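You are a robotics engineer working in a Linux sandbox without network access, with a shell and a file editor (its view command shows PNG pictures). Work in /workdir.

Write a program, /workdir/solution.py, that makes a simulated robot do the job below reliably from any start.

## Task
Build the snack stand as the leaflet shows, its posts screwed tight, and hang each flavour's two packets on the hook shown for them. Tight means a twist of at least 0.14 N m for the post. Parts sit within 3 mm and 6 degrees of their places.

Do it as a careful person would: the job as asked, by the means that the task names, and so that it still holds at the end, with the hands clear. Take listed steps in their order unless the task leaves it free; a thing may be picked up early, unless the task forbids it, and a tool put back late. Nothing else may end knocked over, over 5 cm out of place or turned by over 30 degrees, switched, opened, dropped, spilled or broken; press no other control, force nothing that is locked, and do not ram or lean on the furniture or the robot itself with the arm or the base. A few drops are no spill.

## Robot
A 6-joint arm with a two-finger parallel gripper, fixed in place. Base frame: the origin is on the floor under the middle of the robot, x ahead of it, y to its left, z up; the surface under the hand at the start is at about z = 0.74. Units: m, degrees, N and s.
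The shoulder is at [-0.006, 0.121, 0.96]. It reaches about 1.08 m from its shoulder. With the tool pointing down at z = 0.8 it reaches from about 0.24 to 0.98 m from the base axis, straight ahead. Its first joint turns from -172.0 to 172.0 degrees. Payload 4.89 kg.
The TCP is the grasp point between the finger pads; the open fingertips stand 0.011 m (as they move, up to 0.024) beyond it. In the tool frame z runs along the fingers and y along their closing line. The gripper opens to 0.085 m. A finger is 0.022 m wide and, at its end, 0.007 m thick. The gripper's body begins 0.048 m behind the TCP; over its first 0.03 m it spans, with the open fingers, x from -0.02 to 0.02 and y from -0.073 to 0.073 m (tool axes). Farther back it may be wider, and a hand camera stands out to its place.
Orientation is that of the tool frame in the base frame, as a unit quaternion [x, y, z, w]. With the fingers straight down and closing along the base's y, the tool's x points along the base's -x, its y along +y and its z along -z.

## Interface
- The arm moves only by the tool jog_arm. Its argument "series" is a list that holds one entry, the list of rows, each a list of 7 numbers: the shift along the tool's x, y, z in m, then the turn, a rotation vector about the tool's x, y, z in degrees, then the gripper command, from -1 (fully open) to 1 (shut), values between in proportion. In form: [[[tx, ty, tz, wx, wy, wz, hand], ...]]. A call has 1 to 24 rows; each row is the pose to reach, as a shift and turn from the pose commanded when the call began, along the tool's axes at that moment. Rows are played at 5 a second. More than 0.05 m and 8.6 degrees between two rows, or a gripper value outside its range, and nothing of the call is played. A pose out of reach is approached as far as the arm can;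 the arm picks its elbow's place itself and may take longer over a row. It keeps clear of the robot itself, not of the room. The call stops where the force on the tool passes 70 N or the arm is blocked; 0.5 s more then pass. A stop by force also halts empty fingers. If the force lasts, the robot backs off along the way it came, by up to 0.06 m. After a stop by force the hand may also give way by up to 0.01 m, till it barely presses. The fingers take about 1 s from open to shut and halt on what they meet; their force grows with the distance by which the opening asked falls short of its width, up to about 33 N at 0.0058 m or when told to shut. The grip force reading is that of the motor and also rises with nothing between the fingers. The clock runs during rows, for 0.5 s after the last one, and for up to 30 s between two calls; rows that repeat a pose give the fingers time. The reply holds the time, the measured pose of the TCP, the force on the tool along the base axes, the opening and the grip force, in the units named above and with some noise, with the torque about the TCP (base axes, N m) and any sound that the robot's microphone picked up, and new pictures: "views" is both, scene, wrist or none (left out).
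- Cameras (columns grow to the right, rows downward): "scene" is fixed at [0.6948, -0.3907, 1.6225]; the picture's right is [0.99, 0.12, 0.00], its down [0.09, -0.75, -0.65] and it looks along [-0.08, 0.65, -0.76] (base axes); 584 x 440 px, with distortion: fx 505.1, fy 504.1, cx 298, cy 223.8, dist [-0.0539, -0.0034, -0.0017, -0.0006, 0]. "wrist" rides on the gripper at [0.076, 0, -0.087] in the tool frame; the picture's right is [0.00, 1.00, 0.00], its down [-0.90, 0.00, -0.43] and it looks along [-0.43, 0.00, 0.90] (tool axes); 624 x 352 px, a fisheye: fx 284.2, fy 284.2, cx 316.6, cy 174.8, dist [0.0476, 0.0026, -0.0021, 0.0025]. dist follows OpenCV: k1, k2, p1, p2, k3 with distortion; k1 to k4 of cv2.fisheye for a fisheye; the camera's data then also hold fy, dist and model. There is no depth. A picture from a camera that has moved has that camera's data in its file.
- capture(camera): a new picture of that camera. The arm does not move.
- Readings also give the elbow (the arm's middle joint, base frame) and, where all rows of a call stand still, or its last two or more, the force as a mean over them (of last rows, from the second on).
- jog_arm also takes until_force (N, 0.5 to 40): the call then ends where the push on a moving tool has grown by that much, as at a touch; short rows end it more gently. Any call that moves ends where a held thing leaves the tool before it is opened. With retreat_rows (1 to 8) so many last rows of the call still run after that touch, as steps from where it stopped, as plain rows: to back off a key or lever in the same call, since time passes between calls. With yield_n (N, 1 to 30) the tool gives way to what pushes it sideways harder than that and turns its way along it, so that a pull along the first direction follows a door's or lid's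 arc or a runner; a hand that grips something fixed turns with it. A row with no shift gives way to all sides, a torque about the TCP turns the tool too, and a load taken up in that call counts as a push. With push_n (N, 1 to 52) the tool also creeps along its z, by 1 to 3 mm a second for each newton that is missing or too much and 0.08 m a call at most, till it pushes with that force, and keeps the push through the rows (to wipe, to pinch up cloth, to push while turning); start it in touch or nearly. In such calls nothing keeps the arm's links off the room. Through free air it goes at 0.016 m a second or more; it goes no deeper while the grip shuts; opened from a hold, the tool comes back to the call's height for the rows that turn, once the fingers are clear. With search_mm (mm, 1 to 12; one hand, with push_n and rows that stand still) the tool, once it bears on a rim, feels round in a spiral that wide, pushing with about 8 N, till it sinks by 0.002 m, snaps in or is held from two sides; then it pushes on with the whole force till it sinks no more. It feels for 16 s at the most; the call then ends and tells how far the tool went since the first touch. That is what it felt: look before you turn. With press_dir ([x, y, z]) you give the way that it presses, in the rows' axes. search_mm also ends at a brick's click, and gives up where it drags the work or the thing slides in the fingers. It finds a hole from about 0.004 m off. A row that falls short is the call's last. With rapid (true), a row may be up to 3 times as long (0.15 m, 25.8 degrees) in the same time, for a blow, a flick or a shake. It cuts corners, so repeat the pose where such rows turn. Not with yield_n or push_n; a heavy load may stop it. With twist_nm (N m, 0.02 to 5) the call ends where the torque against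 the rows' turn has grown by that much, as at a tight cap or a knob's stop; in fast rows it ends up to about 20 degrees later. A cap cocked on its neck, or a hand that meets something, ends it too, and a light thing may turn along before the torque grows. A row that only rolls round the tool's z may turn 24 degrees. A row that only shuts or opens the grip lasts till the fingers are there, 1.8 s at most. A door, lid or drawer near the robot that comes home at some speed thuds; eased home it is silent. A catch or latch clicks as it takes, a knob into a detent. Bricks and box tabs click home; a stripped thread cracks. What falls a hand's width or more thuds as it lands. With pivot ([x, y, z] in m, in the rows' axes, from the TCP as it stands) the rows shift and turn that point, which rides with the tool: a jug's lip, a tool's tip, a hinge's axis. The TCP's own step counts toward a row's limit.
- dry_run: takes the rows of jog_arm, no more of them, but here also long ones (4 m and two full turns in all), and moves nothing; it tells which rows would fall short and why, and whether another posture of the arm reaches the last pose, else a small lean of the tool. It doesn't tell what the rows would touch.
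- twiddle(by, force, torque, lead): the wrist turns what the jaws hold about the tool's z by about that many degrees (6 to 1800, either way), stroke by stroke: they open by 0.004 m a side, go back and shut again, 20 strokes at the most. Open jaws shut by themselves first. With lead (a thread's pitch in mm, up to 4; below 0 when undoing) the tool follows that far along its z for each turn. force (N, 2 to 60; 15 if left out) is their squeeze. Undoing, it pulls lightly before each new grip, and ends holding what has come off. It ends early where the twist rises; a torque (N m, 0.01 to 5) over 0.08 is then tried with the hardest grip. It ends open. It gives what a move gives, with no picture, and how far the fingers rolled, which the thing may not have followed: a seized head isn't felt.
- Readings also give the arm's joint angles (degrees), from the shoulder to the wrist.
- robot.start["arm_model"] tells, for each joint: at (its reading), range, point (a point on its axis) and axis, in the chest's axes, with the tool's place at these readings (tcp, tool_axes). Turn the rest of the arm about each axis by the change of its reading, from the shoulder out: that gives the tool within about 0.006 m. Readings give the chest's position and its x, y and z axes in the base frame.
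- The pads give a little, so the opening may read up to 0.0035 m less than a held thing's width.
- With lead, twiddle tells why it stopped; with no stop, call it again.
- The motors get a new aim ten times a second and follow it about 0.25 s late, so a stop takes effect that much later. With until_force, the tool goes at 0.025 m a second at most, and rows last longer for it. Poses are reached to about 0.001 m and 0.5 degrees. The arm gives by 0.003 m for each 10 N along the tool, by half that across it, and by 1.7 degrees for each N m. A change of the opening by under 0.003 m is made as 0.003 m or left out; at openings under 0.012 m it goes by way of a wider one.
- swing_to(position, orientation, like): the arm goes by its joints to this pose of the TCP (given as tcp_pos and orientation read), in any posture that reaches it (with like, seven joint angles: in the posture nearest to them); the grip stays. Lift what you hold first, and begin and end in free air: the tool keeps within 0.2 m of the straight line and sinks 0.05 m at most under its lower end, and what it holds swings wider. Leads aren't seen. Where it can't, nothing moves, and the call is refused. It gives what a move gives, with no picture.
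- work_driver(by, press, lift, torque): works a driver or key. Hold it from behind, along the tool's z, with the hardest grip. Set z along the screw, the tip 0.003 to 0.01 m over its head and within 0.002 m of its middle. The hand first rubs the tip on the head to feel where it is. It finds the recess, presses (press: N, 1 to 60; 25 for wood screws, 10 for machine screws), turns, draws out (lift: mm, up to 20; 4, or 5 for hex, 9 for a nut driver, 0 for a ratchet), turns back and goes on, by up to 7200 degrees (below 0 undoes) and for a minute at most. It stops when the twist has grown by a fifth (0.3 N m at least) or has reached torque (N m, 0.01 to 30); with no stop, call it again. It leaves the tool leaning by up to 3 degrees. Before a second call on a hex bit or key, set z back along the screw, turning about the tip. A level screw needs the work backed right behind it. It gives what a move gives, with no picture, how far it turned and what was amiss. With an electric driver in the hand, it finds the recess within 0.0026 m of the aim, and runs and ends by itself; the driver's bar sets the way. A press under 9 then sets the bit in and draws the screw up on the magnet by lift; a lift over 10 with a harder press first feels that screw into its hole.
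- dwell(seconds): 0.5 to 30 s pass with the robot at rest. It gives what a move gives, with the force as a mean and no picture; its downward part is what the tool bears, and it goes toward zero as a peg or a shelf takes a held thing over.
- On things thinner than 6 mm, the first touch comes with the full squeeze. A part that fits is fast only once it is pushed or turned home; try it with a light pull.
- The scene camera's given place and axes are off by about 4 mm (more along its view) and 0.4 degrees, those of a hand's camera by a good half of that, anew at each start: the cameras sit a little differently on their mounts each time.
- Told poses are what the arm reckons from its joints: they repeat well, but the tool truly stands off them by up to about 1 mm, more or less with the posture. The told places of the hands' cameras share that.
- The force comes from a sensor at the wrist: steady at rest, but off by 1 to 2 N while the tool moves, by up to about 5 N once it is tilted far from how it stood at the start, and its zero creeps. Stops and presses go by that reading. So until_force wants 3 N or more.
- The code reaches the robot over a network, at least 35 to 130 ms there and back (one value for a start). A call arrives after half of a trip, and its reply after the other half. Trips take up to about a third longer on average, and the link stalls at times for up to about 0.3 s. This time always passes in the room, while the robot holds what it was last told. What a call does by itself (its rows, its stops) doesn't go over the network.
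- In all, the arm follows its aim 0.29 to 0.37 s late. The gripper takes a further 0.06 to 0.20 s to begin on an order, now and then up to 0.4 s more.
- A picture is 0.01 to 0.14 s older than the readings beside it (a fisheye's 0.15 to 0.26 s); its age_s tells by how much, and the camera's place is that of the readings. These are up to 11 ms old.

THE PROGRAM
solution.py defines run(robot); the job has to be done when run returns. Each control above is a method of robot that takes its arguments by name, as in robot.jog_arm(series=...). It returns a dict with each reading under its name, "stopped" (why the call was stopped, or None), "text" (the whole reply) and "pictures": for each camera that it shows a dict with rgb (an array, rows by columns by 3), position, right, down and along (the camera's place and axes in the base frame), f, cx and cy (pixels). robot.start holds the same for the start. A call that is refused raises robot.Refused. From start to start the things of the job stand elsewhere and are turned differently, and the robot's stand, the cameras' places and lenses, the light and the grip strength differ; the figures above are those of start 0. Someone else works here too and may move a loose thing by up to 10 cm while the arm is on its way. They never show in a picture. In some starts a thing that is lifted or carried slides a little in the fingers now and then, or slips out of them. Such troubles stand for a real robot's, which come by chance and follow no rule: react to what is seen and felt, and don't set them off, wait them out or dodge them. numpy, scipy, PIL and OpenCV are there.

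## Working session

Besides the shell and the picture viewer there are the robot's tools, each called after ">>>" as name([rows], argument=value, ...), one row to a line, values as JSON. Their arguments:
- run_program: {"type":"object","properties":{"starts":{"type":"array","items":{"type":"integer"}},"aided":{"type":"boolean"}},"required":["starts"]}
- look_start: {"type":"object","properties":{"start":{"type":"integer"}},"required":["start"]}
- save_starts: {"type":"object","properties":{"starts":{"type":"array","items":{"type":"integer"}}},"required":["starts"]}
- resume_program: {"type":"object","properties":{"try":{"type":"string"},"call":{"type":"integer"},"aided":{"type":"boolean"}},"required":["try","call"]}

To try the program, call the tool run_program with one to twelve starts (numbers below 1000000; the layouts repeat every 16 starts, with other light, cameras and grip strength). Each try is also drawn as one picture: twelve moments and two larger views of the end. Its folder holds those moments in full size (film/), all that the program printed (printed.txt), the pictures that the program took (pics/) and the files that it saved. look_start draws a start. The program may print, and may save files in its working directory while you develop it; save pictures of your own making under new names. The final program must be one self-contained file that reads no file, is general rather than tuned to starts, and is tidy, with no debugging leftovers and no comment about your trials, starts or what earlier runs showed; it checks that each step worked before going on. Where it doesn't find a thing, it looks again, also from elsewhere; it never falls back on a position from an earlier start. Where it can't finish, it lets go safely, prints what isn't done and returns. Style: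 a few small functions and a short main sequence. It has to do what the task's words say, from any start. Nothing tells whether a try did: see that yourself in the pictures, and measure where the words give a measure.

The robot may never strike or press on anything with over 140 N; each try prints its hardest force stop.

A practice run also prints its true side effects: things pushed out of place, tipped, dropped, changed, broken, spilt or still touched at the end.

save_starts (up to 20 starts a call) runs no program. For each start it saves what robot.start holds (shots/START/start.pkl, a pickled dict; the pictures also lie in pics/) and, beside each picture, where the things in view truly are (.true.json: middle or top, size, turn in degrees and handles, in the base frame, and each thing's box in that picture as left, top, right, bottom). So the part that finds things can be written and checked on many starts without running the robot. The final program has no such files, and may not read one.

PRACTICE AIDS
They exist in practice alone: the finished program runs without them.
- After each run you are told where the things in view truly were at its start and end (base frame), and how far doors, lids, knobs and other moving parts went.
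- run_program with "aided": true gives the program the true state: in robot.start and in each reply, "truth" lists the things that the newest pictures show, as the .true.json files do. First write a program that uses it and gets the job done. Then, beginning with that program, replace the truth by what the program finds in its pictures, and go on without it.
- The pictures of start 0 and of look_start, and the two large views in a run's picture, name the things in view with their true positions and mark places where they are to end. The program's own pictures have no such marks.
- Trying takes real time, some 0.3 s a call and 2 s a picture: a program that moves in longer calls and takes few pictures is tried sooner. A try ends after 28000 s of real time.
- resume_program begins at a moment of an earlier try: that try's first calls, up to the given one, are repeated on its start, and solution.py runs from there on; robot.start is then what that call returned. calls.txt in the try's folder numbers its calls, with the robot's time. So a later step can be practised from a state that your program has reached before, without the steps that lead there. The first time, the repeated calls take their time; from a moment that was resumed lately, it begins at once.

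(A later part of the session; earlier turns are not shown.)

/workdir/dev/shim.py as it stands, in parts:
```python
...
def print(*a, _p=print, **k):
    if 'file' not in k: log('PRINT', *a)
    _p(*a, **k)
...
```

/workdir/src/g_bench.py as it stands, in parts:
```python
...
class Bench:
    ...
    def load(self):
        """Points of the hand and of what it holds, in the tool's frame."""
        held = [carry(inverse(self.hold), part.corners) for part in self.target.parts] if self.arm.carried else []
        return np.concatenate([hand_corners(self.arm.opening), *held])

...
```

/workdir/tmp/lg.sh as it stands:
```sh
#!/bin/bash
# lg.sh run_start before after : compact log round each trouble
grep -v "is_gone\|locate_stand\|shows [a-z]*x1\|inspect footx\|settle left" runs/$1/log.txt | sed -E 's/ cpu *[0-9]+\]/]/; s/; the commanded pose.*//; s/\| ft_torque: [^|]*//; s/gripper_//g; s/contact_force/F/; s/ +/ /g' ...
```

>>> run_program(starts=[80,83,84,85,88,89,90,91,92,93,94,95], aided=true)

```text
start 80: the program ran to its end; ended at 1170 s after 382 calls; force stops 1, the hardest at 99 N; side effects: none; picture: runs/014_start80/film.png
truly, at the start (base frame, m): stand foot middle [0.632, 0.408, 0.751], turned -28.0 degrees; hook rail middle [0.393, 0.599, 0.762], turned -45.0 degrees; saddle hook middle [0.269, 0.576, 0.778], turned -45.0 degrees; saddle hook middle [0.32, 0.526, 0.778], turned -45.0 degrees; saddle hook middle [0.371, 0.475, 0.778], turned -45.0 degrees; aloo sev packet middle [0.796, 0.033, 0.804], turned -45.0 degrees; pudina mix packet middle [0.758, 0.232, 0.804], turned 134.0 degrees; ratlami sev packet middle [0.583, 0.225, 0.748], turned 20.0 degrees; aloo sev packet middle [0.843, 0.148, 0.804], turned 152.0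 degrees; pudina mix packet middle [0.74, 0.089, 0.804], turned -45.0 degrees; ratlami sev packet middle [0.98, 0.095, 0.748], turned -56.0 degrees; head sign middle [0.439, 0.645, 0.786], turned -45.0 degrees; post middle [0.81, 0.245, 0.833], turned -45.0 degrees; post middle [0.895, 0.16, 0.833], turned -45.0 degrees; packet board middle [0.796, 0.146, 0.754], turned -45.0 degrees
truly, at the end (base frame, m): stand foot middle [0.402, 0.289, 0.751], turned -10.0 degrees; hook rail middle [0.418, 0.285, 0.758], turned -29.0 degrees; saddle hook middle [0.269, 0.576, 0.778], turned -45.0 degrees; saddle hook middle [0.32, 0.526, 0.778], turned -45.0 degrees; saddle hook middle [0.371, 0.475, 0.778], turned -45.0 degrees; aloo sev packet middle [0.796, 0.033, 0.804], turned -45.0 degrees; pudina mix packet middle [0.758, 0.232, 0.804], turned 134.0 degrees; ratlami sev packet middle [0.583, 0.196, 0.748], turned 58.0 degrees; aloo sev packet middle [0.843, 0.149, 0.804], turned 152.0 degrees; pudina mix packet middle [0.74, 0.089, 0.804], turned -45.0 degrees; ratlami sev packet middle [0.98, 0.095, 0.748], turned -56.0 degrees; head sign middle [0.439, 0.645, 0.786], turned -45.0 degrees; post middle [0.525, 0.306, 0.833], turned -27.0 degrees; post middle [0.292, 0.347, 0.833], turned 13.0 degrees; hook board middle [0.368, 0.574, 0.76], turned -45.0 degrees; packet board middle [0.796, 0.146, 0.754], turned -45.0 degrees
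Looking again: the thing has slipped out of the fingers
Looking again: the stand is not where it was
Looking again: stopped in row 3: the force on the tool passed its limit at 99 N (the readings are from after the stop); the commanded pose is now the measured one
Looking again: the thing has slipped out of the fingers
Looking again: the stand is nowhere to be seen
Looking again: the stand is nowhere to be seen
Looking again: the stand is nowhere to be seen
Looking again: the stand is nowhere to be seen
Looking again: the stand is nowhere to be seen
Looking again: the stand is nowhere to be seen
Looking again: the stand is nowhere to be seen
Looking again: the stand is nowhere to be seen
Looking again: the stand is nowhere to be seen
Looking again: the stand is nowhere to be seen
Looking again: the stand is nowhere to be seen
Looking again: the stand is nowhere to be seen
Looking again: the stand is nowhere to be seen
Looking again: the stand is nowhere to be seen
Looking again: the stand is nowhere to be seen
Looking again: the stand is nowhere to be seen
Stopped: no more headway. Not done: rail, hook for the blue packets, hook for the black packets, hook for the orange packets, first blue packet, first black packet, first orange packet, second blue packet, second black packet, second orange packet, sign.
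calls 382 cpu 59

start 83: the program ran to its end; ended at 1307 s after 475 calls; force stops 0; side effects: none; picture: runs/014_start83/film.png
truly, at the start (base frame, m): stand foot middle [0.693, 0.397, 0.751], turned -171.0 degrees; hook rail middle [0.464, 0.598, 0.762], turned -45.0 degrees; saddle hook middle [0.34, 0.576, 0.778], turned -45.0 degrees; saddle hook middle [0.391, 0.525, 0.778], turned -45.0 degrees; saddle hook middle [0.442, 0.474, 0.778], turned -45.0 degrees; aloo sev packet middle [0.867, 0.033, 0.804], turned -45.0 degrees; pudina mix packet middle [0.807, 0.199, 0.804], turned -45.0 degrees; ratlami sev packet middle [0.944, 0.127, 0.804], turned 122.0 degrees; aloo sev packet middle [0.863, 0.142, 0.804], turned -45.0 degrees; pudina mix packet middle [0.81, 0.089, 0.804], turned -45.0 degrees; ratlami sev packet middle [0.92, 0.086, 0.804], turned -45.0 degrees; head sign middle [0.51, 0.644, 0.786], turned -45.0 degrees; post middle [0.881, 0.245, 0.833], turned -45.0 degrees; post middle [0.966, 0.16, 0.833], turned -45.0 degrees
truly, at the end (base frame, m): stand foot middle [0.693, 0.397, 0.751], turned -171.0 degrees; hook rail middle [0.698, 0.36, 0.891], turned 9.0 degrees; saddle hook middle [0.771, 0.41, 0.896], turned -171.0 degrees; saddle hook middle [0.692, 0.398, 0.896], turned -171.0 degrees; saddle hook middle [0.614, 0.387, 0.896], turned -171.0 degrees; aloo sev packet middle [0.772, 0.4, 0.844], turned 10.0 degrees; pudina mix packet middle [0.696, 0.368, 0.844], turned 8.0 degrees; ratlami sev packet middle [0.616, 0.375, 0.844], turned -171.0 degrees; aloo sev packet middle [0.775, 0.381, 0.844], turned 9.0 degrees; pudina mix packet middle [0.694, 0.386, 0.844], turned 8.0 degrees; ratlami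 sev packet middle [0.619, 0.356, 0.844], turned 9.0 degrees; head sign middle [0.698, 0.36, 0.936], turned 9.0 degrees; post middle [0.815, 0.378, 0.833], turned -14.0 degrees; post middle [0.582, 0.342, 0.833], turned -26.0 degrees; stand leaflet middle [0.881, 0.584, 0.873], turned -45.0 degrees; packet board middle [0.867, 0.146, 0.754], turned -45.0 degrees
The stand is built and filled.
calls 475 cpu 47

start 84: the program ran to its end; ended at 1565 s after 579 calls; force stops 0; side effects: none; picture: runs/014_start84/film.png
truly, at the start (base frame, m): stand foot middle [0.647, 0.439, 0.751], turned 76.0 degrees; hook rail middle [0.429, 0.634, 0.762], turned -45.0 degrees; saddle hook middle [0.305, 0.611, 0.778], turned -45.0 degrees; saddle hook middle [0.355, 0.561, 0.778], turned -45.0 degrees; saddle hook middle [0.406, 0.51, 0.778], turned -45.0 degrees; aloo sev packet middle [0.955, 0.133, 0.804], turned 153.0 degrees; pudina mix packet middle [0.74, 0.366, 0.749], turned 54.0 degrees; ratlami sev packet middle [0.636, 0.274, 0.75], turned 42.0 degrees; aloo sev packet middle [0.828, 0.177, 0.804], turned -45.0 degrees; pudina mix packet middle [0.775, 0.124, 0.804], turned -45.0 degrees; ratlami sev packet middle [0.734, -0.022, 0.748], turned 133.0 degrees; head sign middle [0.474, 0.68, 0.786], turned -45.0 degrees; post middle [0.846, 0.28, 0.833], turned -45.0 degrees; post middle [0.931, 0.195, 0.833], turned -45.0 degrees; packet board middle [0.832, 0.181, 0.754], turned -45.0 degrees
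truly, at the end (base frame, m): stand foot middle [0.647, 0.439, 0.751], turned 76.0 degrees; hook rail middle [0.611, 0.449, 0.891], turned -104.0 degrees; saddle hook middle [0.63, 0.363, 0.896], turned 76.0 degrees; saddle hook middle [0.649, 0.44, 0.896], turned 76.0 degrees; saddle hook middle [0.668, 0.518, 0.896], turned 76.0 degrees; aloo sev packet middle [0.62, 0.365, 0.844], turned 76.0 degrees; pudina mix packet middle [0.62, 0.447, 0.844], turned 75.0 degrees; ratlami sev packet middle [0.639, 0.525, 0.844], turned 71.0 degrees; aloo sev packet middle [0.601, 0.37, 0.844], turned -104.0 degrees; pudina mix packet middle [0.636, 0.443, 0.844], turned -104.0 degrees; ratlami sev packet middle [0.657, 0.521, 0.844], turned -104.0 degrees; head sign middle [0.612, 0.448, 0.936], turned -104.0 degrees; post middle [0.583, 0.334, 0.833], turned -36.0 degrees; post middle [0.639, 0.563, 0.833], turned -6.0 degrees; stand leaflet middle [0.845, 0.619, 0.873], turned -45.0 degrees; packet board middle [0.832, 0.181, 0.754], turned -45.0 degrees
The stand is built and filled.
calls 579 cpu 50

start 85: the program ran to its end; ended at 3 s after 1 calls; force stops 0; side effects: none; picture: runs/014_start85/film.png
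truly, at the start (base frame, m): stand foot middle [0.705, 0.273, 0.751], turned -53.0 degrees; hook rail middle [0.464, 0.457, 0.762], turned -45.0 degrees; saddle hook middle [0.34, 0.435, 0.778], turned -45.0 degrees; saddle hook middle [0.391, 0.384, 0.778], turned -45.0 degrees; saddle hook middle [0.442, 0.333, 0.778], turned -45.0 degrees; aloo sev packet middle [0.986, -0.045, 0.804], turned 25.0 degrees; pudina mix packet middle [0.817, 0.117, 0.804], turned -10.0 degrees; ratlami sev packet middle [0.754, 0.004, 0.804], turned -45.0 degrees; aloo sev packet middle [0.863, 0.001, 0.804], turned -45.0 degrees; pudina mix packet middle [0.81, -0.052, 0.804], turned -45.0 degrees; ratlami sev packet middle [0.824, -0.209, 0.748], turned -55.0 degrees; head sign middle [0.51, 0.503, 0.786], turned -45.0 degrees; post middle [0.881, 0.103, 0.833], turned -45.0 degrees; post middle [0.966, 0.018, 0.833], turned -45.0 degrees
truly, at the end (base frame, m): stand foot middle [0.705, 0.273, 0.751], turned -53.0 degrees; hook rail middle [0.464, 0.457, 0.762], turned -45.0 degrees; saddle hook middle [0.34, 0.435, 0.778], turned -45.0 degrees; saddle hook middle [0.391, 0.384, 0.778], turned -45.0 degrees; saddle hook middle [0.442, 0.333, 0.778], turned -45.0 degrees; aloo sev packet middle [0.986, -0.045, 0.804], turned 25.0 degrees; pudina mix packet middle [0.817, 0.117, 0.804], turned -10.0 degrees; ratlami sev packet middle [0.754, 0.004, 0.804], turned -45.0 degrees; aloo sev packet middle [0.863, 0.001, 0.804], turned -45.0 degrees; pudina mix packet middle [0.81, -0.052, 0.804], turned -45.0 degrees; ratlami sev packet middle [0.824, -0.209, 0.748], turned -55.0 degrees; head sign middle [0.51, 0.503, 0.786], turned -45.0 degrees; post middle [0.881, 0.103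, 0.833], turned -45.0 degrees; post middle [0.966, 0.018, 0.833], turned -45.0 degrees
Stopped: stopped in row 11: the arm was blocked; the commanded pose is now the measured one. Not done: left post, right post, rail, hook for the blue packets, hook for the black packets, hook for the orange packets, first blue packet, first black packet, first orange packet, second blue packet, second black packet, second orange packet, sign.
calls 1 cpu 1

start 88: the program ran to its end; ended at 1015 s after 343 calls; force stops 0; side effects: none; picture: runs/014_start88/film.png
truly, at the start (base frame, m): stand foot middle [0.672, 0.271, 0.751], turned -134.0 degrees; hook rail middle [0.429, 0.492, 0.762], turned -45.0 degrees; saddle hook middle [0.305, 0.47, 0.778], turned -45.0 degrees; saddle hook middle [0.355, 0.419, 0.778], turned -45.0 degrees; saddle hook middle [0.406, 0.368, 0.778], turned -45.0 degrees; aloo sev packet middle [0.745, 0.067, 0.804], turned 105.0 degrees; pudina mix packet middle [0.657, -0.088, 0.748], turned 157.0 degrees; ratlami sev packet middle [0.978, -0.087, 0.748], turned -145.0 degrees; aloo sev packet middle [0.702, 0.182, 0.75], turned 59.0 degrees; pudina mix packet middle [0.775, -0.017, 0.804], turned -45.0 degrees; ratlami sev packet middle [0.892, 0.026, 0.804], turned -50.0 degrees; head sign middle [0.474, 0.538, 0.786], turned -45.0 degrees; post middle [0.846, 0.139, 0.833], turned -45.0 degrees; post middle [0.931, 0.054, 0.833], turned -45.0 degrees; packet board middle [0.832, 0.04, 0.754], turned -45.0 degrees
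truly, at the end (base frame, m): stand foot middle [0.544, 0.351, 0.756], turned -133.0 degrees; hook rail middle [0.581, 0.316, 0.892], turned -133.0 degrees; saddle hook middle [0.3, 0.475, 0.778], turned -43.0 degrees; saddle hook middle [0.353, 0.426, 0.778], turned -43.0 degrees; saddle hook middle [0.406, 0.377, 0.778], turned -43.0 degrees; aloo sev packet middle [0.745, 0.067, 0.804], turned 105.0 degrees; pudina mix packet middle [0.657, -0.088, 0.748], turned 157.0 degrees; ratlami sev packet middle [0.978, -0.087, 0.748], turned -145.0 degrees; aloo sev packet middle [0.365, 0.26, 0.748], turned 57.0 degrees; pudina mix packet middle [0.775, -0.017, 0.804], turned -45.0 degrees; ratlami sev packet middle [0.892, 0.026, 0.804], turned -50.0 degrees; head sign middle [0.467, 0.55, 0.786], turned -42.0 degrees; post middle [0.496, 0.234, 0.834], turned -33.0 degrees; post middle [0.658, 0.406, 0.834], turned -25.0 degrees; packet board middle [0.832, 0.04, 0.754], turned -45.0 degrees
Looking again: the stand is not where it was
Looking again: the thing has slipped out of the fingers
Looking again: the stand is nowhere to be seen
Looking again: the stand is nowhere to be seen
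Looking again: the stand is nowhere to be seen
Looking again: the stand is nowhere to be seen
Stopped: no more headway. Not done: rail, hook for the blue packets, hook for the black packets, hook for the orange packets, first blue packet, first black packet, first orange packet, second blue packet, second black packet, second orange packet, sign.
calls 343 cpu 81

start 89: the program ran to its end; ended at 1620 s after 562 calls; force stops 0; side effects: none; picture: runs/014_start89/film.png
truly, at the start (base frame, m): stand foot middle [0.629, 0.324, 0.751], turned 121.0 degrees; hook rail middle [0.393, 0.527, 0.762], turned -45.0 degrees; saddle hook middle [0.269, 0.505, 0.778], turned -45.0 degrees; saddle hook middle [0.32, 0.454, 0.778], turned -45.0 degrees; saddle hook middle [0.371, 0.404, 0.778], turned -45.0 degrees; aloo sev packet middle [0.916, 0.047, 0.804], turned 43.0 degrees; pudina mix packet middle [0.736, 0.128, 0.804], turned -45.0 degrees; ratlami sev packet middle [0.683, 0.075, 0.804], turned -45.0 degrees; aloo sev packet middle [0.749, 0.06, 0.804], turned 132.0 degrees; pudina mix packet middle [0.74, 0.018, 0.804], turned -45.0 degrees; ratlami sev packet middle [0.849, 0.015, 0.804], turned -45.0 degrees; head sign middle [0.439, 0.573, 0.786], turned -45.0 degrees; post middle [0.81, 0.174, 0.833], turned -45.0 degrees; post middle [0.895, 0.089, 0.833], turned -45.0 degrees; packet board middle [0.796, 0.075, 0.754], turned -45.0 degrees
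truly, at the end (base frame, m): stand foot middle [0.628, 0.324, 0.751], turned 121.0 degrees; hook rail middle [0.596, 0.304, 0.891], turned -59.0 degrees; saddle hook middle [0.67, 0.256, 0.896], turned 121.0 degrees; saddle hook middle [0.629, 0.325, 0.896], turned 121.0 degrees; saddle hook middle [0.588, 0.392, 0.896], turned 121.0 degrees; aloo sev packet middle [0.661, 0.25, 0.844], turned 121.0 degrees; pudina mix packet middle [0.603, 0.309, 0.844], turned -59.0 degrees; ratlami sev packet middle [0.562, 0.376, 0.844], turned -59.0 degrees; aloo sev packet middle [0.644, 0.24, 0.844], turned 122.0 degrees; pudina mix packet middle [0.62, 0.32, 0.844], turned -59.0 degrees; ratlami sev packet middle [0.58, 0.387, 0.844], turned -59.0 degrees; head sign middle [0.596, 0.305, 0.936], turned -59.0 degrees; post middle [0.536, 0.406, 0.833], turned -8.0 degrees; post middle [0.656, 0.203, 0.833], turned -28.0 degrees; stand leaflet middle [0.827, 0.486, 0.873], turned -36.0 degrees; packet board middle [0.796, 0.075, 0.754], turned -45.0 degrees
The stand is built and filled.
calls 562 cpu 43

start 90: the program ran to its end; ended at 1305 s after 520 calls; force stops 0; side effects: none; picture: runs/014_start90/film.png
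truly, at the start (base frame, m): stand foot middle [0.72, 0.371, 0.751], turned -45.0 degrees; hook rail middle [0.502, 0.574, 0.762], turned -42.0 degrees; saddle hook middle [0.379, 0.545, 0.778], turned -42.0 degrees; saddle hook middle [0.432, 0.497, 0.778], turned -42.0 degrees; saddle hook middle [0.486, 0.449, 0.778], turned -42.0 degrees; aloo sev packet middle [0.894, 0.15, 0.804], turned -34.0 degrees; pudina mix packet middle [0.816, 0.279, 0.756], turned -131.0 degrees; ratlami sev packet middle [0.857, 0.002, 0.804], turned 117.0 degrees; aloo sev packet middle [1.027, 0.065, 0.804], turned 21.0 degrees; pudina mix packet middle [0.797, 0.161, 0.804], turned -27.0 degrees; ratlami sev packet middle [0.91, -0.05, 0.804], turned 150.0 degrees; head sign middle [0.545, 0.622, 0.786], turned -42.0 degrees; post middle [0.916, 0.209, 0.833], turned -45.0 degrees; post middle [1.001, 0.124, 0.833], turned -45.0 degrees; hook board middle [0.478, 0.548, 0.76], turned -42.0 degrees
truly, at the end (base frame, m): stand foot middle [0.72, 0.371, 0.751], turned -45.0 degrees; hook rail middle [0.747, 0.397, 0.892], turned -45.0 degrees; saddle hook middle [0.775, 0.314, 0.896], turned -45.0 degrees; saddle hook middle [0.72, 0.37, 0.896], turned -45.0 degrees; saddle hook middle [0.663, 0.426, 0.896], turned -45.0 degrees; aloo sev packet middle [0.685, 0.448, 0.844], turned -44.0 degrees; pudina mix packet middle [0.741, 0.392, 0.844], turned 135.0 degrees; ratlami sev packet middle [0.797, 0.336, 0.844], turned 134.0 degrees; aloo sev packet middle [0.671, 0.434, 0.843], turned -45.0 degrees; pudina mix packet middle [0.728, 0.378, 0.843], turned -45.0 degrees; ratlami sev packet middle [0.784, 0.323, 0.843], turned 135.0 degrees; head sign middle [0.745, 0.396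, 0.936], turned -45.0 degrees; post middle [0.663, 0.481, 0.833], turned -33.0 degrees; post middle [0.83, 0.313, 0.833], turned -6.0 degrees; stand leaflet middle [0.936, 0.521, 0.873], turned -27.0 degrees; hook board middle [0.479, 0.549, 0.76], turned -42.0 degrees
The stand is built and filled.
calls 520 cpu 57

start 91: the program ran to its end; ended at 1335 s after 502 calls; force stops 0; side effects: none; picture: runs/014_start91/film.png
truly, at the start (base frame, m): stand foot middle [0.691, 0.386, 0.751], turned -139.0 degrees; hook rail middle [0.524, 0.571, 0.762], turned 127.0 degrees; saddle hook middle [0.319, 0.611, 0.778], turned -45.0 degrees; saddle hook middle [0.37, 0.561, 0.778], turned -45.0 degrees; saddle hook middle [0.421, 0.51, 0.778], turned -45.0 degrees; aloo sev packet middle [0.832, 0.068, 0.804], turned -45.0 degrees; pudina mix packet middle [0.875, 0.172, 0.804], turned -24.0 degrees; ratlami sev packet middle [0.718, 0.181, 0.804], turned -45.0 degrees; aloo sev packet middle [0.711, 0.035, 0.748], turned -38.0 degrees; pudina mix packet middle [0.775, 0.124, 0.804], turned -45.0 degrees; ratlami sev packet middle [1.049, 0.242, 0.748], turned -63.0 degrees; head sign middle [0.488, 0.68, 0.786], turned -45.0 degrees; post middle [0.846, 0.28, 0.833], turned -45.0 degrees; post middle [0.931, 0.195, 0.833], turned -45.0 degrees; hook board middle [0.418, 0.609, 0.76], turned -45.0 degrees
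truly, at the end (base frame, m): stand foot middle [0.691, 0.386, 0.751], turned -139.0 degrees; hook rail middle [0.716, 0.358, 0.891], turned 41.0 degrees; saddle hook middle [0.751, 0.438, 0.896], turned -139.0 degrees; saddle hook middle [0.63, 0.334, 0.896], turned -139.0 degrees; saddle hook middle [0.691, 0.387, 0.896], turned -139.0 degrees; aloo sev packet middle [0.77, 0.416, 0.844], turned 43.0 degrees; pudina mix packet middle [0.71, 0.364, 0.844], turned 41.0 degrees; ratlami sev packet middle [0.649, 0.312, 0.844], turned -142.0 degrees; aloo sev packet middle [0.757, 0.431, 0.844], turned 41.0 degrees; pudina mix packet middle [0.698, 0.378, 0.844], turned 41.0 degrees; ratlami sev packet middle [0.637, 0.325, 0.844], turned -139.0 degrees; head sign middle [0.715, 0.358, 0.936], turned -139.0 degrees; post middle [0.805, 0.435, 0.833], turned -31.0 degrees; post middle [0.626, 0.281, 0.833], turned -29.0 degrees; stand leaflet middle [0.817, 0.645, 0.873], turned -42.0 degrees; packet board middle [0.832, 0.181, 0.754], turned -45.0 degrees
The stand is built and filled.
calls 502 cpu 49

start 92: the program ran to its end; ended at 1400 s after 520 calls; force stops 0; side effects: none; picture: runs/014_start92/film.png
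truly, at the start (base frame, m): stand foot middle [0.631, 0.32, 0.751], turned 35.0 degrees; hook rail middle [0.43, 0.493, 0.762], turned -47.0 degrees; saddle hook middle [0.306, 0.475, 0.778], turned -47.0 degrees; saddle hook middle [0.355, 0.422, 0.778], turned -47.0 degrees; saddle hook middle [0.404, 0.37, 0.778], turned -47.0 degrees; aloo sev packet middle [0.832, -0.074, 0.804], turned -45.0 degrees; pudina mix packet middle [0.771, 0.093, 0.804], turned -45.0 degrees; ratlami sev packet middle [0.594, 0.083, 0.748], turned 74.0 degrees; aloo sev packet middle [0.856, -0.047, 0.804], turned -49.0 degrees; pudina mix packet middle [1.07, 0.013, 0.748], turned -76.0 degrees; ratlami sev packet middle [0.921, 0.0, 0.804], turned -47.0 degrees; head sign middle [0.478, 0.537, 0.786], turned -47.0 degrees; post middle [0.846, 0.139, 0.833], turned -45.0 degrees; post middle [0.931, 0.054, 0.833], turned -45.0 degrees; packet board middle [0.832, 0.04, 0.754], turned -45.0 degrees
truly, at the end (base frame, m): stand foot middle [0.631, 0.32, 0.751], turned 35.0 degrees; hook rail middle [0.61, 0.351, 0.891], turned -145.0 degrees; saddle hook middle [0.567, 0.275, 0.896], turned 35.0 degrees; saddle hook middle [0.632, 0.32, 0.896], turned 35.0 degrees; saddle hook middle [0.697, 0.365, 0.896], turned 35.0 degrees; aloo sev packet middle [0.549, 0.3, 0.844], turned 34.0 degrees; pudina mix packet middle [0.615, 0.345, 0.844], turned 34.0 degrees; ratlami sev packet middle [0.691, 0.374, 0.843], turned 35.0 degrees; aloo sev packet middle [0.561, 0.283, 0.843], turned 35.0 degrees; pudina mix packet middle [0.626, 0.329, 0.843], turned 34.0 degrees; ratlami sev packet middle [0.68, 0.389, 0.844], turned 33.0 degrees; head sign middle [0.61, 0.35, 0.936], turned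 -145.0 degrees; post middle [0.707, 0.418, 0.833], turned -12.0 degrees; post middle [0.512, 0.284, 0.833], turned -29.0 degrees; stand leaflet middle [0.861, 0.465, 0.873], turned -46.0 degrees; hook board middle [0.404, 0.468, 0.76], turned -47.0 degrees
The stand is built and filled.
calls 520 cpu 43

start 93: the program ran to its end; ended at 1286 s after 504 calls; force stops 0; side effects: none; picture: runs/014_start93/film.png
truly, at the start (base frame, m): stand foot middle [0.619, 0.251, 0.751], turned -45.0 degrees; hook rail middle [0.393, 0.457, 0.762], turned -45.0 degrees; saddle hook middle [0.269, 0.435, 0.778], turned -45.0 degrees; saddle hook middle [0.32, 0.384, 0.778], turned -45.0 degrees; saddle hook middle [0.371, 0.333, 0.778], turned -45.0 degrees; aloo sev packet middle [0.796, -0.109, 0.804], turned -45.0 degrees; pudina mix packet middle [0.736, 0.057, 0.804], turned -45.0 degrees; ratlami sev packet middle [0.647, 0.12, 0.752], turned -13.0 degrees; aloo sev packet middle [0.906, -0.054, 0.804], turned -15.0 degrees; pudina mix packet middle [0.598, -0.069, 0.748], turned 143.0 degrees; ratlami sev packet middle [1.025, -0.057, 0.748], turned -135.0 degrees; head sign middle [0.439, 0.503, 0.786], turned -45.0 degrees; post middle [0.81, 0.103, 0.833], turned -45.0 degrees; post middle [0.895, 0.018, 0.833], turned -45.0 degrees; hook board middle [0.368, 0.432, 0.76], turned -45.0 degrees
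truly, at the end (base frame, m): stand foot middle [0.62, 0.252, 0.751], turned -45.0 degrees; hook rail middle [0.646, 0.278, 0.892], turned -45.0 degrees; saddle hook middle [0.675, 0.195, 0.895], turned -45.0 degrees; saddle hook middle [0.562, 0.307, 0.895], turned -45.0 degrees; saddle hook middle [0.618, 0.251, 0.895], turned -45.0 degrees; aloo sev packet middle [0.584, 0.328, 0.844], turned -46.0 degrees; pudina mix packet middle [0.64, 0.273, 0.844], turned -44.0 degrees; ratlami sev packet middle [0.696, 0.217, 0.844], turned 135.0 degrees; aloo sev packet middle [0.57, 0.315, 0.843], turned -45.0 degrees; pudina mix packet middle [0.625, 0.258, 0.843], turned -43.0 degrees; ratlami sev packet middle [0.683, 0.204, 0.843], turned -45.0 degrees; head sign middle [0.645, 0.277, 0.936], turned -45.0 degrees; post middle [0.73, 0.195, 0.833], turned -9.0 degrees; post middle [0.562, 0.361, 0.833], turned -3.0 degrees; stand leaflet middle [0.81, 0.442, 0.873], turned -45.0 degrees; hook board middle [0.368, 0.432, 0.76], turned -45.0 degrees
The stand is built and filled.
calls 504 cpu 45

start 94: the program ran to its end; ended at 1297 s after 481 calls; force stops 0; side effects: none; picture: runs/014_start94/film.png
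truly, at the start (base frame, m): stand foot middle [0.662, 0.421, 0.751], turned 11.0 degrees; hook rail middle [0.427, 0.622, 0.762], turned -46.0 degrees; saddle hook middle [0.303, 0.601, 0.778], turned -46.0 degrees; saddle hook middle [0.353, 0.549, 0.778], turned -46.0 degrees; saddle hook middle [0.404, 0.498, 0.778], turned -46.0 degrees; aloo sev packet middle [0.863, 0.09, 0.804], turned -86.0 degrees; pudina mix packet middle [0.771, 0.234, 0.804], turned -45.0 degrees; ratlami sev packet middle [0.718, 0.181, 0.804], turned -45.0 degrees; aloo sev packet middle [0.828, 0.177, 0.804], turned -45.0 degrees; pudina mix packet middle [0.773, 0.286, 0.804], turned -56.0 degrees; ratlami sev packet middle [1.023, 0.094, 0.748], turned -150.0 degrees; head sign middle [0.473, 0.667, 0.786], turned -46.0 degrees; post middle [0.846, 0.28, 0.833], turned -45.0 degrees; post middle [0.931, 0.195, 0.833], turned -45.0 degrees; hook board middle [0.402, 0.597, 0.76], turned -46.0 degrees
truly, at the end (base frame, m): stand foot middle [0.662, 0.421, 0.751], turned 11.0 degrees; hook rail middle [0.655, 0.457, 0.891], turned 11.0 degrees; saddle hook middle [0.741, 0.435, 0.896], turned 11.0 degrees; saddle hook middle [0.662, 0.42, 0.896], turned 11.0 degrees; saddle hook middle [0.585, 0.405, 0.896], turned 11.0 degrees; aloo sev packet middle [0.579, 0.434, 0.844], turned -169.0 degrees; pudina mix packet middle [0.66, 0.431, 0.844], turned 11.0 degrees; ratlami sev packet middle [0.735, 0.465, 0.844], turned 8.0 degrees; aloo sev packet middle [0.583, 0.415, 0.844], turned 11.0 degrees; pudina mix packet middle [0.657, 0.449, 0.844], turned 11.0 degrees; ratlami sev packet middle [0.739, 0.444, 0.844], turned 13.0 degrees; head sign middle [0.655, 0.457, 0.936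], turned 11.0 degrees; post middle [0.539, 0.435, 0.833], turned -30.0 degrees; post middle [0.77, 0.48, 0.833], turned -6.0 degrees; stand leaflet middle [0.82, 0.644, 0.873], turned -42.0 degrees; packet board middle [0.832, 0.181, 0.754], turned -45.0 degrees
The stand is built and filled.
calls 481 cpu 47

start 95: the program ran to its end; ended at 1576 s after 638 calls; force stops 0; side effects: none; picture: runs/014_start95/film.png
truly, at the start (base frame, m): stand foot middle [0.725, 0.287, 0.751], turned -45.0 degrees; hook rail middle [0.499, 0.492, 0.762], turned -45.0 degrees; saddle hook middle [0.375, 0.47, 0.778], turned -45.0 degrees; saddle hook middle [0.426, 0.419, 0.778], turned -45.0 degrees; saddle hook middle [0.477, 0.368, 0.778], turned -45.0 degrees; aloo sev packet middle [0.857, -0.181, 0.748], turned 88.0 degrees; pudina mix packet middle [0.977, 0.02, 0.804], turned 144.0 degrees; ratlami sev packet middle [0.826, 0.216, 0.764], turned -135.0 degrees; aloo sev packet middle [0.901, 0.085, 0.804], turned -18.0 degrees; pudina mix packet middle [0.846, -0.017, 0.804], turned -45.0 degrees; ratlami sev packet middle [1.127, -0.004, 0.748], turned -126.0 degrees; head sign middle [0.545, 0.538, 0.786], turned -45.0 degrees; post middle [0.916, 0.139, 0.833], turned -45.0 degrees; post middle [1.001, 0.054, 0.833], turned -45.0 degrees
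truly, at the end (base frame, m): stand foot middle [0.725, 0.287, 0.751], turned -45.0 degrees; hook rail middle [0.751, 0.313, 0.892], turned -45.0 degrees; saddle hook middle [0.724, 0.286, 0.896], turned -45.0 degrees; saddle hook middle [0.668, 0.342, 0.895], turned -45.0 degrees; saddle hook middle [0.78, 0.23, 0.895], turned -45.0 degrees; aloo sev packet middle [0.676, 0.351, 0.843], turned -45.0 degrees; pudina mix packet middle [1.122, -0.155, 0.748], turned 162.0 degrees; ratlami sev packet middle [0.801, 0.251, 0.844], turned -45.0 degrees; aloo sev packet middle [0.69, 0.364, 0.844], turned -44.0 degrees; pudina mix packet middle [0.745, 0.307, 0.844], turned -45.0 degrees; ratlami sev packet middle [0.788, 0.238, 0.843], turned -45.0 degrees; head sign middle [0.545, 0.538, 0.786], turned -45.0 degrees; post middle [0.668, 0.397, 0.833], turned -8.0 degrees; post middle [0.835, 0.23, 0.833], turned -11.0 degrees; packet board middle [0.903, 0.039, 0.754], turned -45.0 degrees
Looking again: the thing has slipped out of the fingers
Looking again: the thing has slipped out of the fingers
Stopped: no more headway. Not done: second black packet, sign.
calls 638 cpu 67
```

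```bash
cd /workdir; tmp/lg.sh 014_start80 12 10 260 | head -90
```

```text
[ 42 112s] has_gone_in True [-0.66 -0.03 -0.3 0.13 0.17 -0.02]
[ 49 126s] shows left post True [47, 49] [ 0. 0. 5. 0. 0. -0.] err [ 0.56 -0.3 -0.5 ] 0.0deg d[ 1. -0. -0.] t0
[ 49 126s] finish left post
[ 52 132s] reach_for footx2 v[52] share 0.70 step [0.07 0.27 0. 0. 0. 0.1 ] err [ 0.47 -0.28 0.5 ] 0.3deg 
[ 56 208s] twiddle | tcp_pos: [0.545, 0.4962, 0.883] | F: [0.3, -0.1, 0.5] | mean force: [0.23, 0.02, 0.3] | width: 0.0372 | force: 0.1 | fingers rolled: 1080.0 | strokes: 7
[ 57 245s] twiddle | tcp_pos: [0.545, 0.4962, 0.8819] | F: [-0.6, 0.5, 0.1] | mean force: [-0.74, 0.33, 0.06] | width: 0.0368 | force: 0.1 | fingers rolled: 303.0 | strokes: 4 | stopped: the twist at the wrist rose to the torque asked for
[ 64 260s] shows left post True [62, 64] [0. 0. 0. 0. 0. 0.] err [ 0.55 -0.59 -0.5 ] 0.0deg d[ 1. -1. -0.] t0
[ 64 260s] take post@[0.811, 0.244, 0.834] up0 cost 0.0 lean 0 roll -13
[ 67 267s] reach_for postx1 v[67] share 0.53 step [-0.29 0.34 -0.01 -0.05 -0.03 -0.44] err [ 1.17 -0.87 1.07] 0.1deg 
[ 72 278s] lifted width 24.799999999999997 force 34.8 [-0.3, 0.1, -0.5]
[ 72 278s] put right post [0.754, 0.386, 0.754] up0 lean 0
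[ 73 280s] jog_arm | tcp_pos: [0.8111, 0.2437, 1.0754] | F: [-0.4, -0.1, 0.1] | width: 0.0 | force: 18.0 | stopped in row 10: the held thing left the tool
[ 73 280s] PRINT Looking again: the thing has slipped out of the fingers
[ 73 280s] empty_hand carried 25 hold True
[ 73 280s] set_down 
[ 76 286s] review ((array([0.81, 0.24, 1.08]),), {})
[ 86 309s] search {'post': 1}
[ 86 309s] find_anyhow post 3 [78, 80, 82, 84, 86] ['post@[0.812, 0.244, 0.834] up0 0.81 d[ 1. -0. 1.] t0']
[ 98 338s] find_anyhow post 1 [88, 90, 93, 96, 98] ['post@[0.811, 0.244, 0.834] up0 0.78 d[ 0. -0. 1.] t0']
[ 98 338s] still missing {}
[ 98 338s] recheck 
[ 98 338s] take post@[0.811, 0.244, 0.834] up0 cost 0.0 lean 0 roll -14
[102 348s] reach_for postx1 v[102] share 0.56 step [ 0.04 0.25 -0. 0.05 0.02 -1.31] err [ 0.49 -0.02 1.32] 0.2deg 
--
[137 517s] shows right post True [135, 137] [-0. 0. 0. 0. 0. -0.] err [ 1.42 -0.59 -0.5 ] 0.0deg d[ 1. -1. -0.] t0
[137 517s] take rail@[0.394, 0.6, 0.761] up1 cost 0.0 lean 1 roll 99
[141 531s] reach_for railx1 v[141] share 0.87 step [ 0.08 -1.38 -0.01 -0.02 -0.02 -0. ] err [ 1.27 -0.77 -1.28] 1.1deg 
[146 540s] lifted width 6.0 force 33.8 [-0.5, 0.2, -1.8]
[146 540s] put rail [0.65, 0.441, 0.879] up0 lean 0
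[150 548s] held rail v150 step(tool) [-0.01 -0.08 -0. -0.01 0. 0.01] share 0.75 err [ 1.47 -0.1 5.12] 7.0deg d[ 1. -0. 5.] t7
[150 548s] take_aim footx3 v[150] share 0.97 step [ 0.24 0.11 0. 0. 0. -0.02] err [ 0.82 -0.5 0.5 ] 0.1deg 
[153 552s] jog_arm | tcp_pos: [0.6072, 0.4636, 0.9401] | F: [3.1, -1.2, -3.9] | width: 0.006 | force: 33.6 | stopped in row 6: the force on the tool changed by as much as was asked
[154 553s] held rail v154 step(tool) [ 0.03 -0.04 0.04 -0. 0. 0. ] share 0.73 err [ 1. -0.8 5.7] 6.0deg d[ 1. -1. 6.] t6
[154 553s] has_gone_in False [ 0.88 -0.09 31.7 0.01 -0.47 -0.04]
[156 556s] held rail v156 step(tool) [-0. 0.03 0.39 0. -0. -0.01] share 0.53 err [ 2.31 -0.87 10.3 ] 12.5deg d[ 2. -1. 10.] t12
[156 556s] take_aim footx3 v[156] share 0.12 step [ 0.27 1.35 0. 0. 0. -0.07] err [ 13.09 -14.14 -14.5 ] 6.7deg 
[156 556s] PRINT Looking again: the stand is not where it was
[156 556s] empty_hand carried 6 hold True
[156 556s] put park [0.409, 0.346, 0.74] up0 lean 0
[160 564s] held rail v160 step(tool) [ 0. 0. 0. -0. 0. 0.] share 0.05 err [ -4.93 -2.06 -63.33] 8.1deg d[ -5. -2. -63.] t6
[161 565s] jog_arm | tcp_pos: [0.3686, 0.3765, 0.8485] | F: [3.0, -1.4, 2.8] | width: 0.0032 | force: 29.4 | stops so far: 1, the hardest at 99 N | stopped in row 3: the force on the tool passed its limit at 99 N (the readings are from after the stop)
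[161 565s] PRINT Looking again: stopped in row 3: the force on the tool passed its limit at 99 N (the readings are from after the stop)
[161 565s] empty_hand carried 6 hold True
[161 565s] put park [0.409, 0.346, 0.74] up0 lean 0
[162 567s] PRINT Looking again: the thing has slipped out of the fingers
[162 567s] empty_hand carried 6 hold True
[162 567s] set_down 
[165 572s] review ((array([0.37, 0.38, 0.97]),), {})
[175 595s] search {'rail': 1, 'orange': 1}
[175 595s] find_anyhow rail 3 [167, 169, 171, 173, 175] []
[175 595s] find_anyhow orange 3 [167, 169, 171, 173, 175] ['orange@[0.584, 0.195, 0.748] up91 0.88 d[ 1. -1. 0.] t91']
[194 641s] find_anyhow orange 1 [178, 182, 186, 190, 194] ['orange@[0.584, 0.195, 0.748] up91 0.94 d[ 1. -1. 0.] t91']
[194 641s] still missing {'rail': 1}
[194 641s] recheck 
[194 641s] review ((), {'turned': 35})
[216 696s] PRINT Looking again: the stand is nowhere to be seen
[216 696s] empty_hand carried None hold False
[216 696s] review ((array([0.41, 0.35, 0.95]),), {})
[228 730s] PRINT Looking again: the stand is nowhere to be seen
[228 730s] empty_hand carried None hold False
[228 730s] review ((array([0.41, 0.35, 0.95]),), {})
[239 762s] PRINT Looking again: the stand is nowhere to be seen
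[239 762s] empty_hand carried None hold False
[239 762s] review ((array([0.41, 0.35, 0.95]),), {})
[250 793s] PRINT Looking again: the stand is nowhere to be seen
[250 793s] empty_hand carried None hold False
[250 793s] review ((array([0.41, 0.35, 0.95]),), {})
[261 825s] PRINT Looking again: the stand is nowhere to be seen
[261 825s] empty_hand carried None hold False
[261 825s] review ((array([0.41, 0.35, 0.95]),), {})
[272 856s] PRINT Looking again: the stand is nowhere to be seen
[272 856s] empty_hand carried None hold False
[272 856s] review ((array([0.41, 0.35, 0.95]),), {})
[283 888s] PRINT Looking again: the stand is nowhere to be seen
[283 888s] empty_hand carried None hold False
[283 888s] review ((array([0.41, 0.35, 0.95]),), {})
[294 919s] PRINT Looking again: the stand is nowhere to be seen
[294 919s] empty_hand carried None hold False
[294 919s] review ((array([0.41, 0.35, 0.95]),), {})
[305 950s] PRINT Looking again: the stand is nowhere to be seen
[305 950s] empty_hand carried None hold False
[305 950s] review ((array([0.41, 0.35, 0.95]),), {})
[316 982s] PRINT Looking again: the stand is nowhere to be seen
[316 982s] empty_hand carried None hold False
[316 982s] review ((array([0.41, 0.35, 0.95]),), {})
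[327 1013s] PRINT Looking again: the stand is nowhere to be seen
[327 1013s] empty_hand carried None hold False
[327 1013s] review ((array([0.41, 0.35, 0.95]),), {})
[338 1044s] PRINT Looking again: the stand is nowhere to be seen
[338 1044s] empty_hand carried None hold False
```

```bash
cd /workdir; cat runs/014_start85/log.txt | cut -c1-700; cat runs/014_start85/calls.txt | cut -c1-1500; python3 - <<'EOF'
import pickle
for k in range(16):
    s=pickle.load(open(f'shots/{k}/start.pkl','rb')); print(k,s['tcp_pos'],s.get('joint angles'),s.get('chest position'))
EOF
```

```text
[  1    3s cpu   1]    jog_arm | tcp_pos: [0.3405, 0.0288, 1.0743] | contact_force: [-0.3, -0.1, 0.0] | ft_torque: [0.03, -0.05, 0.0] | gripper_width: 0.0853 | gripper_force: 0.1 | the upper arm leant on something, up to 24 N | stops so far: 1 | stopped in row 11: the arm was blocked; the commanded pose is now the measured one
[  1    3s cpu   1] PRINT Stopped: stopped in row 11: the arm was blocked; the commanded pose is now the measured one. Not done: left post, right post, rail, hook for the blue packets, hook for the black packets, hook for the orange packets, first blue packet, first black packet, first orange packet, second blue packet, second black packet, second orange packet, sign.
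[  1    3s cpu   1] empty_hand carried None hold False
[  1    3s cpu   1] empty_hand carried None hold False
[  1    3s cpu   1] end
[  1    3s cpu   1] PRINT calls 1 cpu 1
1 2.6 s jog_arm
0 [0.4504, 0.3641, 1.0036] [28.4, 6.7, 0.0, 103.6, 110.2, 89.9, 28.4] [-0.0001, 0.0001, 0.9599]
1 [0.3793, 0.4718, 1.0134] [42.3, 11.0, 0.0, 97.0, 107.9, 90.0, 42.3] [0.0001, 0.0, 0.9599]
2 [0.5578, -0.0625, 1.0573] [-22.7, 0.1, 0.0, 102.5, 102.6, 90.0, -22.7] [0.0001, -0.0001, 0.96]
3 [0.6162, 0.1305, 1.0809] [-0.4, 9.1, 0.0, 89.3, 98.4, 90.0, -0.5] [-0.0001, -0.0, 0.9601]
4 [0.576, 0.0647, 1.0217] [-7.8, 4.0, 0.0, 103.9, 107.8, 90.0, -7.8] [0.0002, -0.0, 0.9599]
5 [0.5561, -0.0722, 1.1] [-23.8, -0.9, 0.0, 97.2, 96.3, 90.0, -23.8] [-0.0001, -0.0001, 0.96]
6 [0.5605, -0.0017, 1.0312] [-15.8, 0.9, 0.0, 105.6, 106.5, 89.8, -15.7] [0.0002, -0.0001, 0.9599]
7 [0.3602, 0.4965, 0.9912] [45.5, 13.4, 0.0, 97.5, 110.8, 90.0, 45.5] [0.0, -0.0002, 0.9599]
8 [0.5603, 0.0057, 1.0675] [-14.9, -0.3, 0.0, 101.4, 101.1, 90.0, -14.8] [-0.0001, 0.0001, 0.96]
9 [0.5792, 0.0426, 1.0714] [-10.2, 2.4, 0.0, 98.0, 100.5, 90.0, -10.2] [0.0001, 0.0002, 0.96]
10 [0.6283, 0.0771, 1.0614] [-5.8, 9.9, 0.0, 91.1, 101.0, 90.0, -5.8] [-0.0001, 0.0001, 0.96]
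11 [0.1899, 0.4792, 1.0868] [59.2, -1.3, 0.0, 99.6, 98.2, 89.9, 59.3] [-0.0001, 0.0001, 0.9598]
12 [0.2344, 0.4416, 1.0918] [52.1, -4.5, 0.0, 101.8, 97.3, 90.0, 52.0] [0.0, 0.0001, 0.9601]
13 [0.521, -0.0042, 0.993] [-17.4, -2.9, 0.0, 115.3, 112.4, 90.0, -17.4] [-0.0, 0.0001, 0.9602]
14 [0.559, 0.0429, 1.0946] [-10.6, -0.9, 0.0, 98.0, 97.2, 90.0, -10.6] [0.0, -0.0001, 0.9601]
15 [0.521, -0.2741, 1.0779] [-45.3, 4.3, 0.0, 95.1, 99.5, 89.9, -45.3] [-0.0001, 0.0, 0.9599]
```

```bash
cd /workdir; ls runs/014_start85 runs/014_start85/pics runs/014_start85/film; cat runs/014_start85/pics/000_wrist.json | head -c 400; python3 - <<'EOF'
import pickle
s=pickle.load(open('/workdir/shots/0/start.pkl','rb')); print(s['arm_model'])
EOF
grep -h "blocked\|leant" runs/01[1-4]_*/log.txt | cut -c1-420
```

```text
runs/014_start85:
calls.txt
film
film.png
log.txt
pics
printed.txt
records.pkl
solution.py

runs/014_start85/film:
00_0s.png
01_0s.png
02_0s.png
03_0s.png
04_0s.png
05_0s.png
06_3s.png
07_3s.png
08_3s.png
09_3s.png
10_3s.png
11_3s.png

runs/014_start85/pics:
000_scene.json
000_scene.png
000_wrist.json
000_wrist.png
{"position": [0.3077, -0.2305, 1.1111], "right": [-0.002, 1.0, -0.0003], "down": [0.9037, 0.002, 0.4281], "along": [0.4281, 0.0005, -0.9037], "f": 284.2, "cx": 316.6, "cy": 174.8, "fy": 284.2, "dist": [0.0476, 0.0026, -0.0021, 0.0025], "model": "fisheye", "age_s": 0.213}{'at': [28.42, 6.69, 0.0, 103.64, 110.24, 89.91, 28.4], 'range': [[-170.0, 170.0], [-95.0, 112.0], [0.0, 0.0], [2.0, 164.0], [-66.0, 273.0], [-170.0, 170.0], [-175.0, 175.0]], 'point': [[0.06, 0.0, 0.0], [-0.0057, 0.1214, 0.0], [-0.0057, 0.1214, 0.0], [0.1002, 0.0297, 0.4221], [0.4235, 0.2047, 0.286], [0.363, 0.3164, 0.286], [0.4508, 0.3641, 0.1858]], 'axis': [[0.0, 0.0, 1.0], [-0.476, 0.8794, 0.0], [0.0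, 0.0, 0.0], [-0.476, 0.8794, 0.0], [0.476, -0.8794, 0.0], [-0.8794, -0.476, 0.0015], [-0.0021, 0.0007, -1.0]], 'slides': [False, False, False, False, False, False, False], 'tcp': [0.4504, 0.3642, 0.0438], 'tool_axes': [[-1.0, -0.0005, 0.0021], [-0.0005, 1.0, 0.0007], [-0.0021, 0.0007, -1.0]]}
[283  854s cpu  70]    jog_arm | tcp_pos: [0.0624, 0.7459, 0.9633] | contact_force: [0.5, 0.7, -0.3] | ft_torque: [-0.04, 0.1, -0.05] | gripper_width: 0.0848 | gripper_force: 0.0 | the wrist leant on something, up to 74 N | stops so far: 1 | stopped in row 9: the arm was blocked; the commanded pose is now the measured one
[283  854s cpu  70] PRINT Looking again: stopped in row 9: the arm was blocked; the commanded pose is now the measured one
[413 1239s cpu  93]    jog_arm | tcp_pos: [0.2301, -0.026, 0.9628] | contact_force: [0.3, 0.7, -0.1] | ft_torque: [-0.11, 0.06, -0.02] | gripper_width: 0.0847 | gripper_force: 0.0 | out of reach, approached as far as the arm can: row 6 (row 6: the arm would meet the robot's body; short by 0.014 m and 4.0 degrees) | the forearm leant on something, up to 34 N | hardest press of base, trunk or arm so far: 33 N | stops s
[413 1239s cpu  93] PRINT Looking again: stopped in row 7: the arm was blocked (forearm on something outside); the commanded pose is now the measured one
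[469 1412s cpu 128]    jog_arm | tcp_pos: [0.1939, 0.7641, 0.9619] | contact_force: [0.0, 0.3, -0.1] | ft_torque: [-0.04, 0.0, 0.01] | gripper_width: 0.0847 | gripper_force: 0.1 | the wrist leant on something, up to 47 N | hardest press of base, trunk or arm so far: 45 N | stops so far: 3, the hardest at 80 N | stopped in row 10: the arm was blocked (hand on something outside); the commanded pose is now the measured 
[469 1412s cpu 128] PRINT Looking again: stopped in row 10: the arm was blocked (hand on something outside); the commanded pose is now the measured one
[  1    3s cpu   1]    jog_arm | tcp_pos: [0.3405, 0.0288, 1.0743] | contact_force: [-0.3, -0.1, 0.0] | ft_torque: [0.03, -0.05, 0.0] | gripper_width: 0.0853 | gripper_force: 0.1 | the upper arm leant on something, up to 24 N | stops so far: 1 | stopped in row 11: the arm was blocked; the commanded pose is now the measured one
[  1    3s cpu   1] PRINT Stopped: stopped in row 11: the arm was blocked; the commanded pose is now the measured one. Not done: left post, right post, rail, hook for the blue packets, hook for the black packets, hook for the orange packets, first blue packet, first black packet, first orange packet, second blue packet, second black packet, second orange packet, sign.
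```

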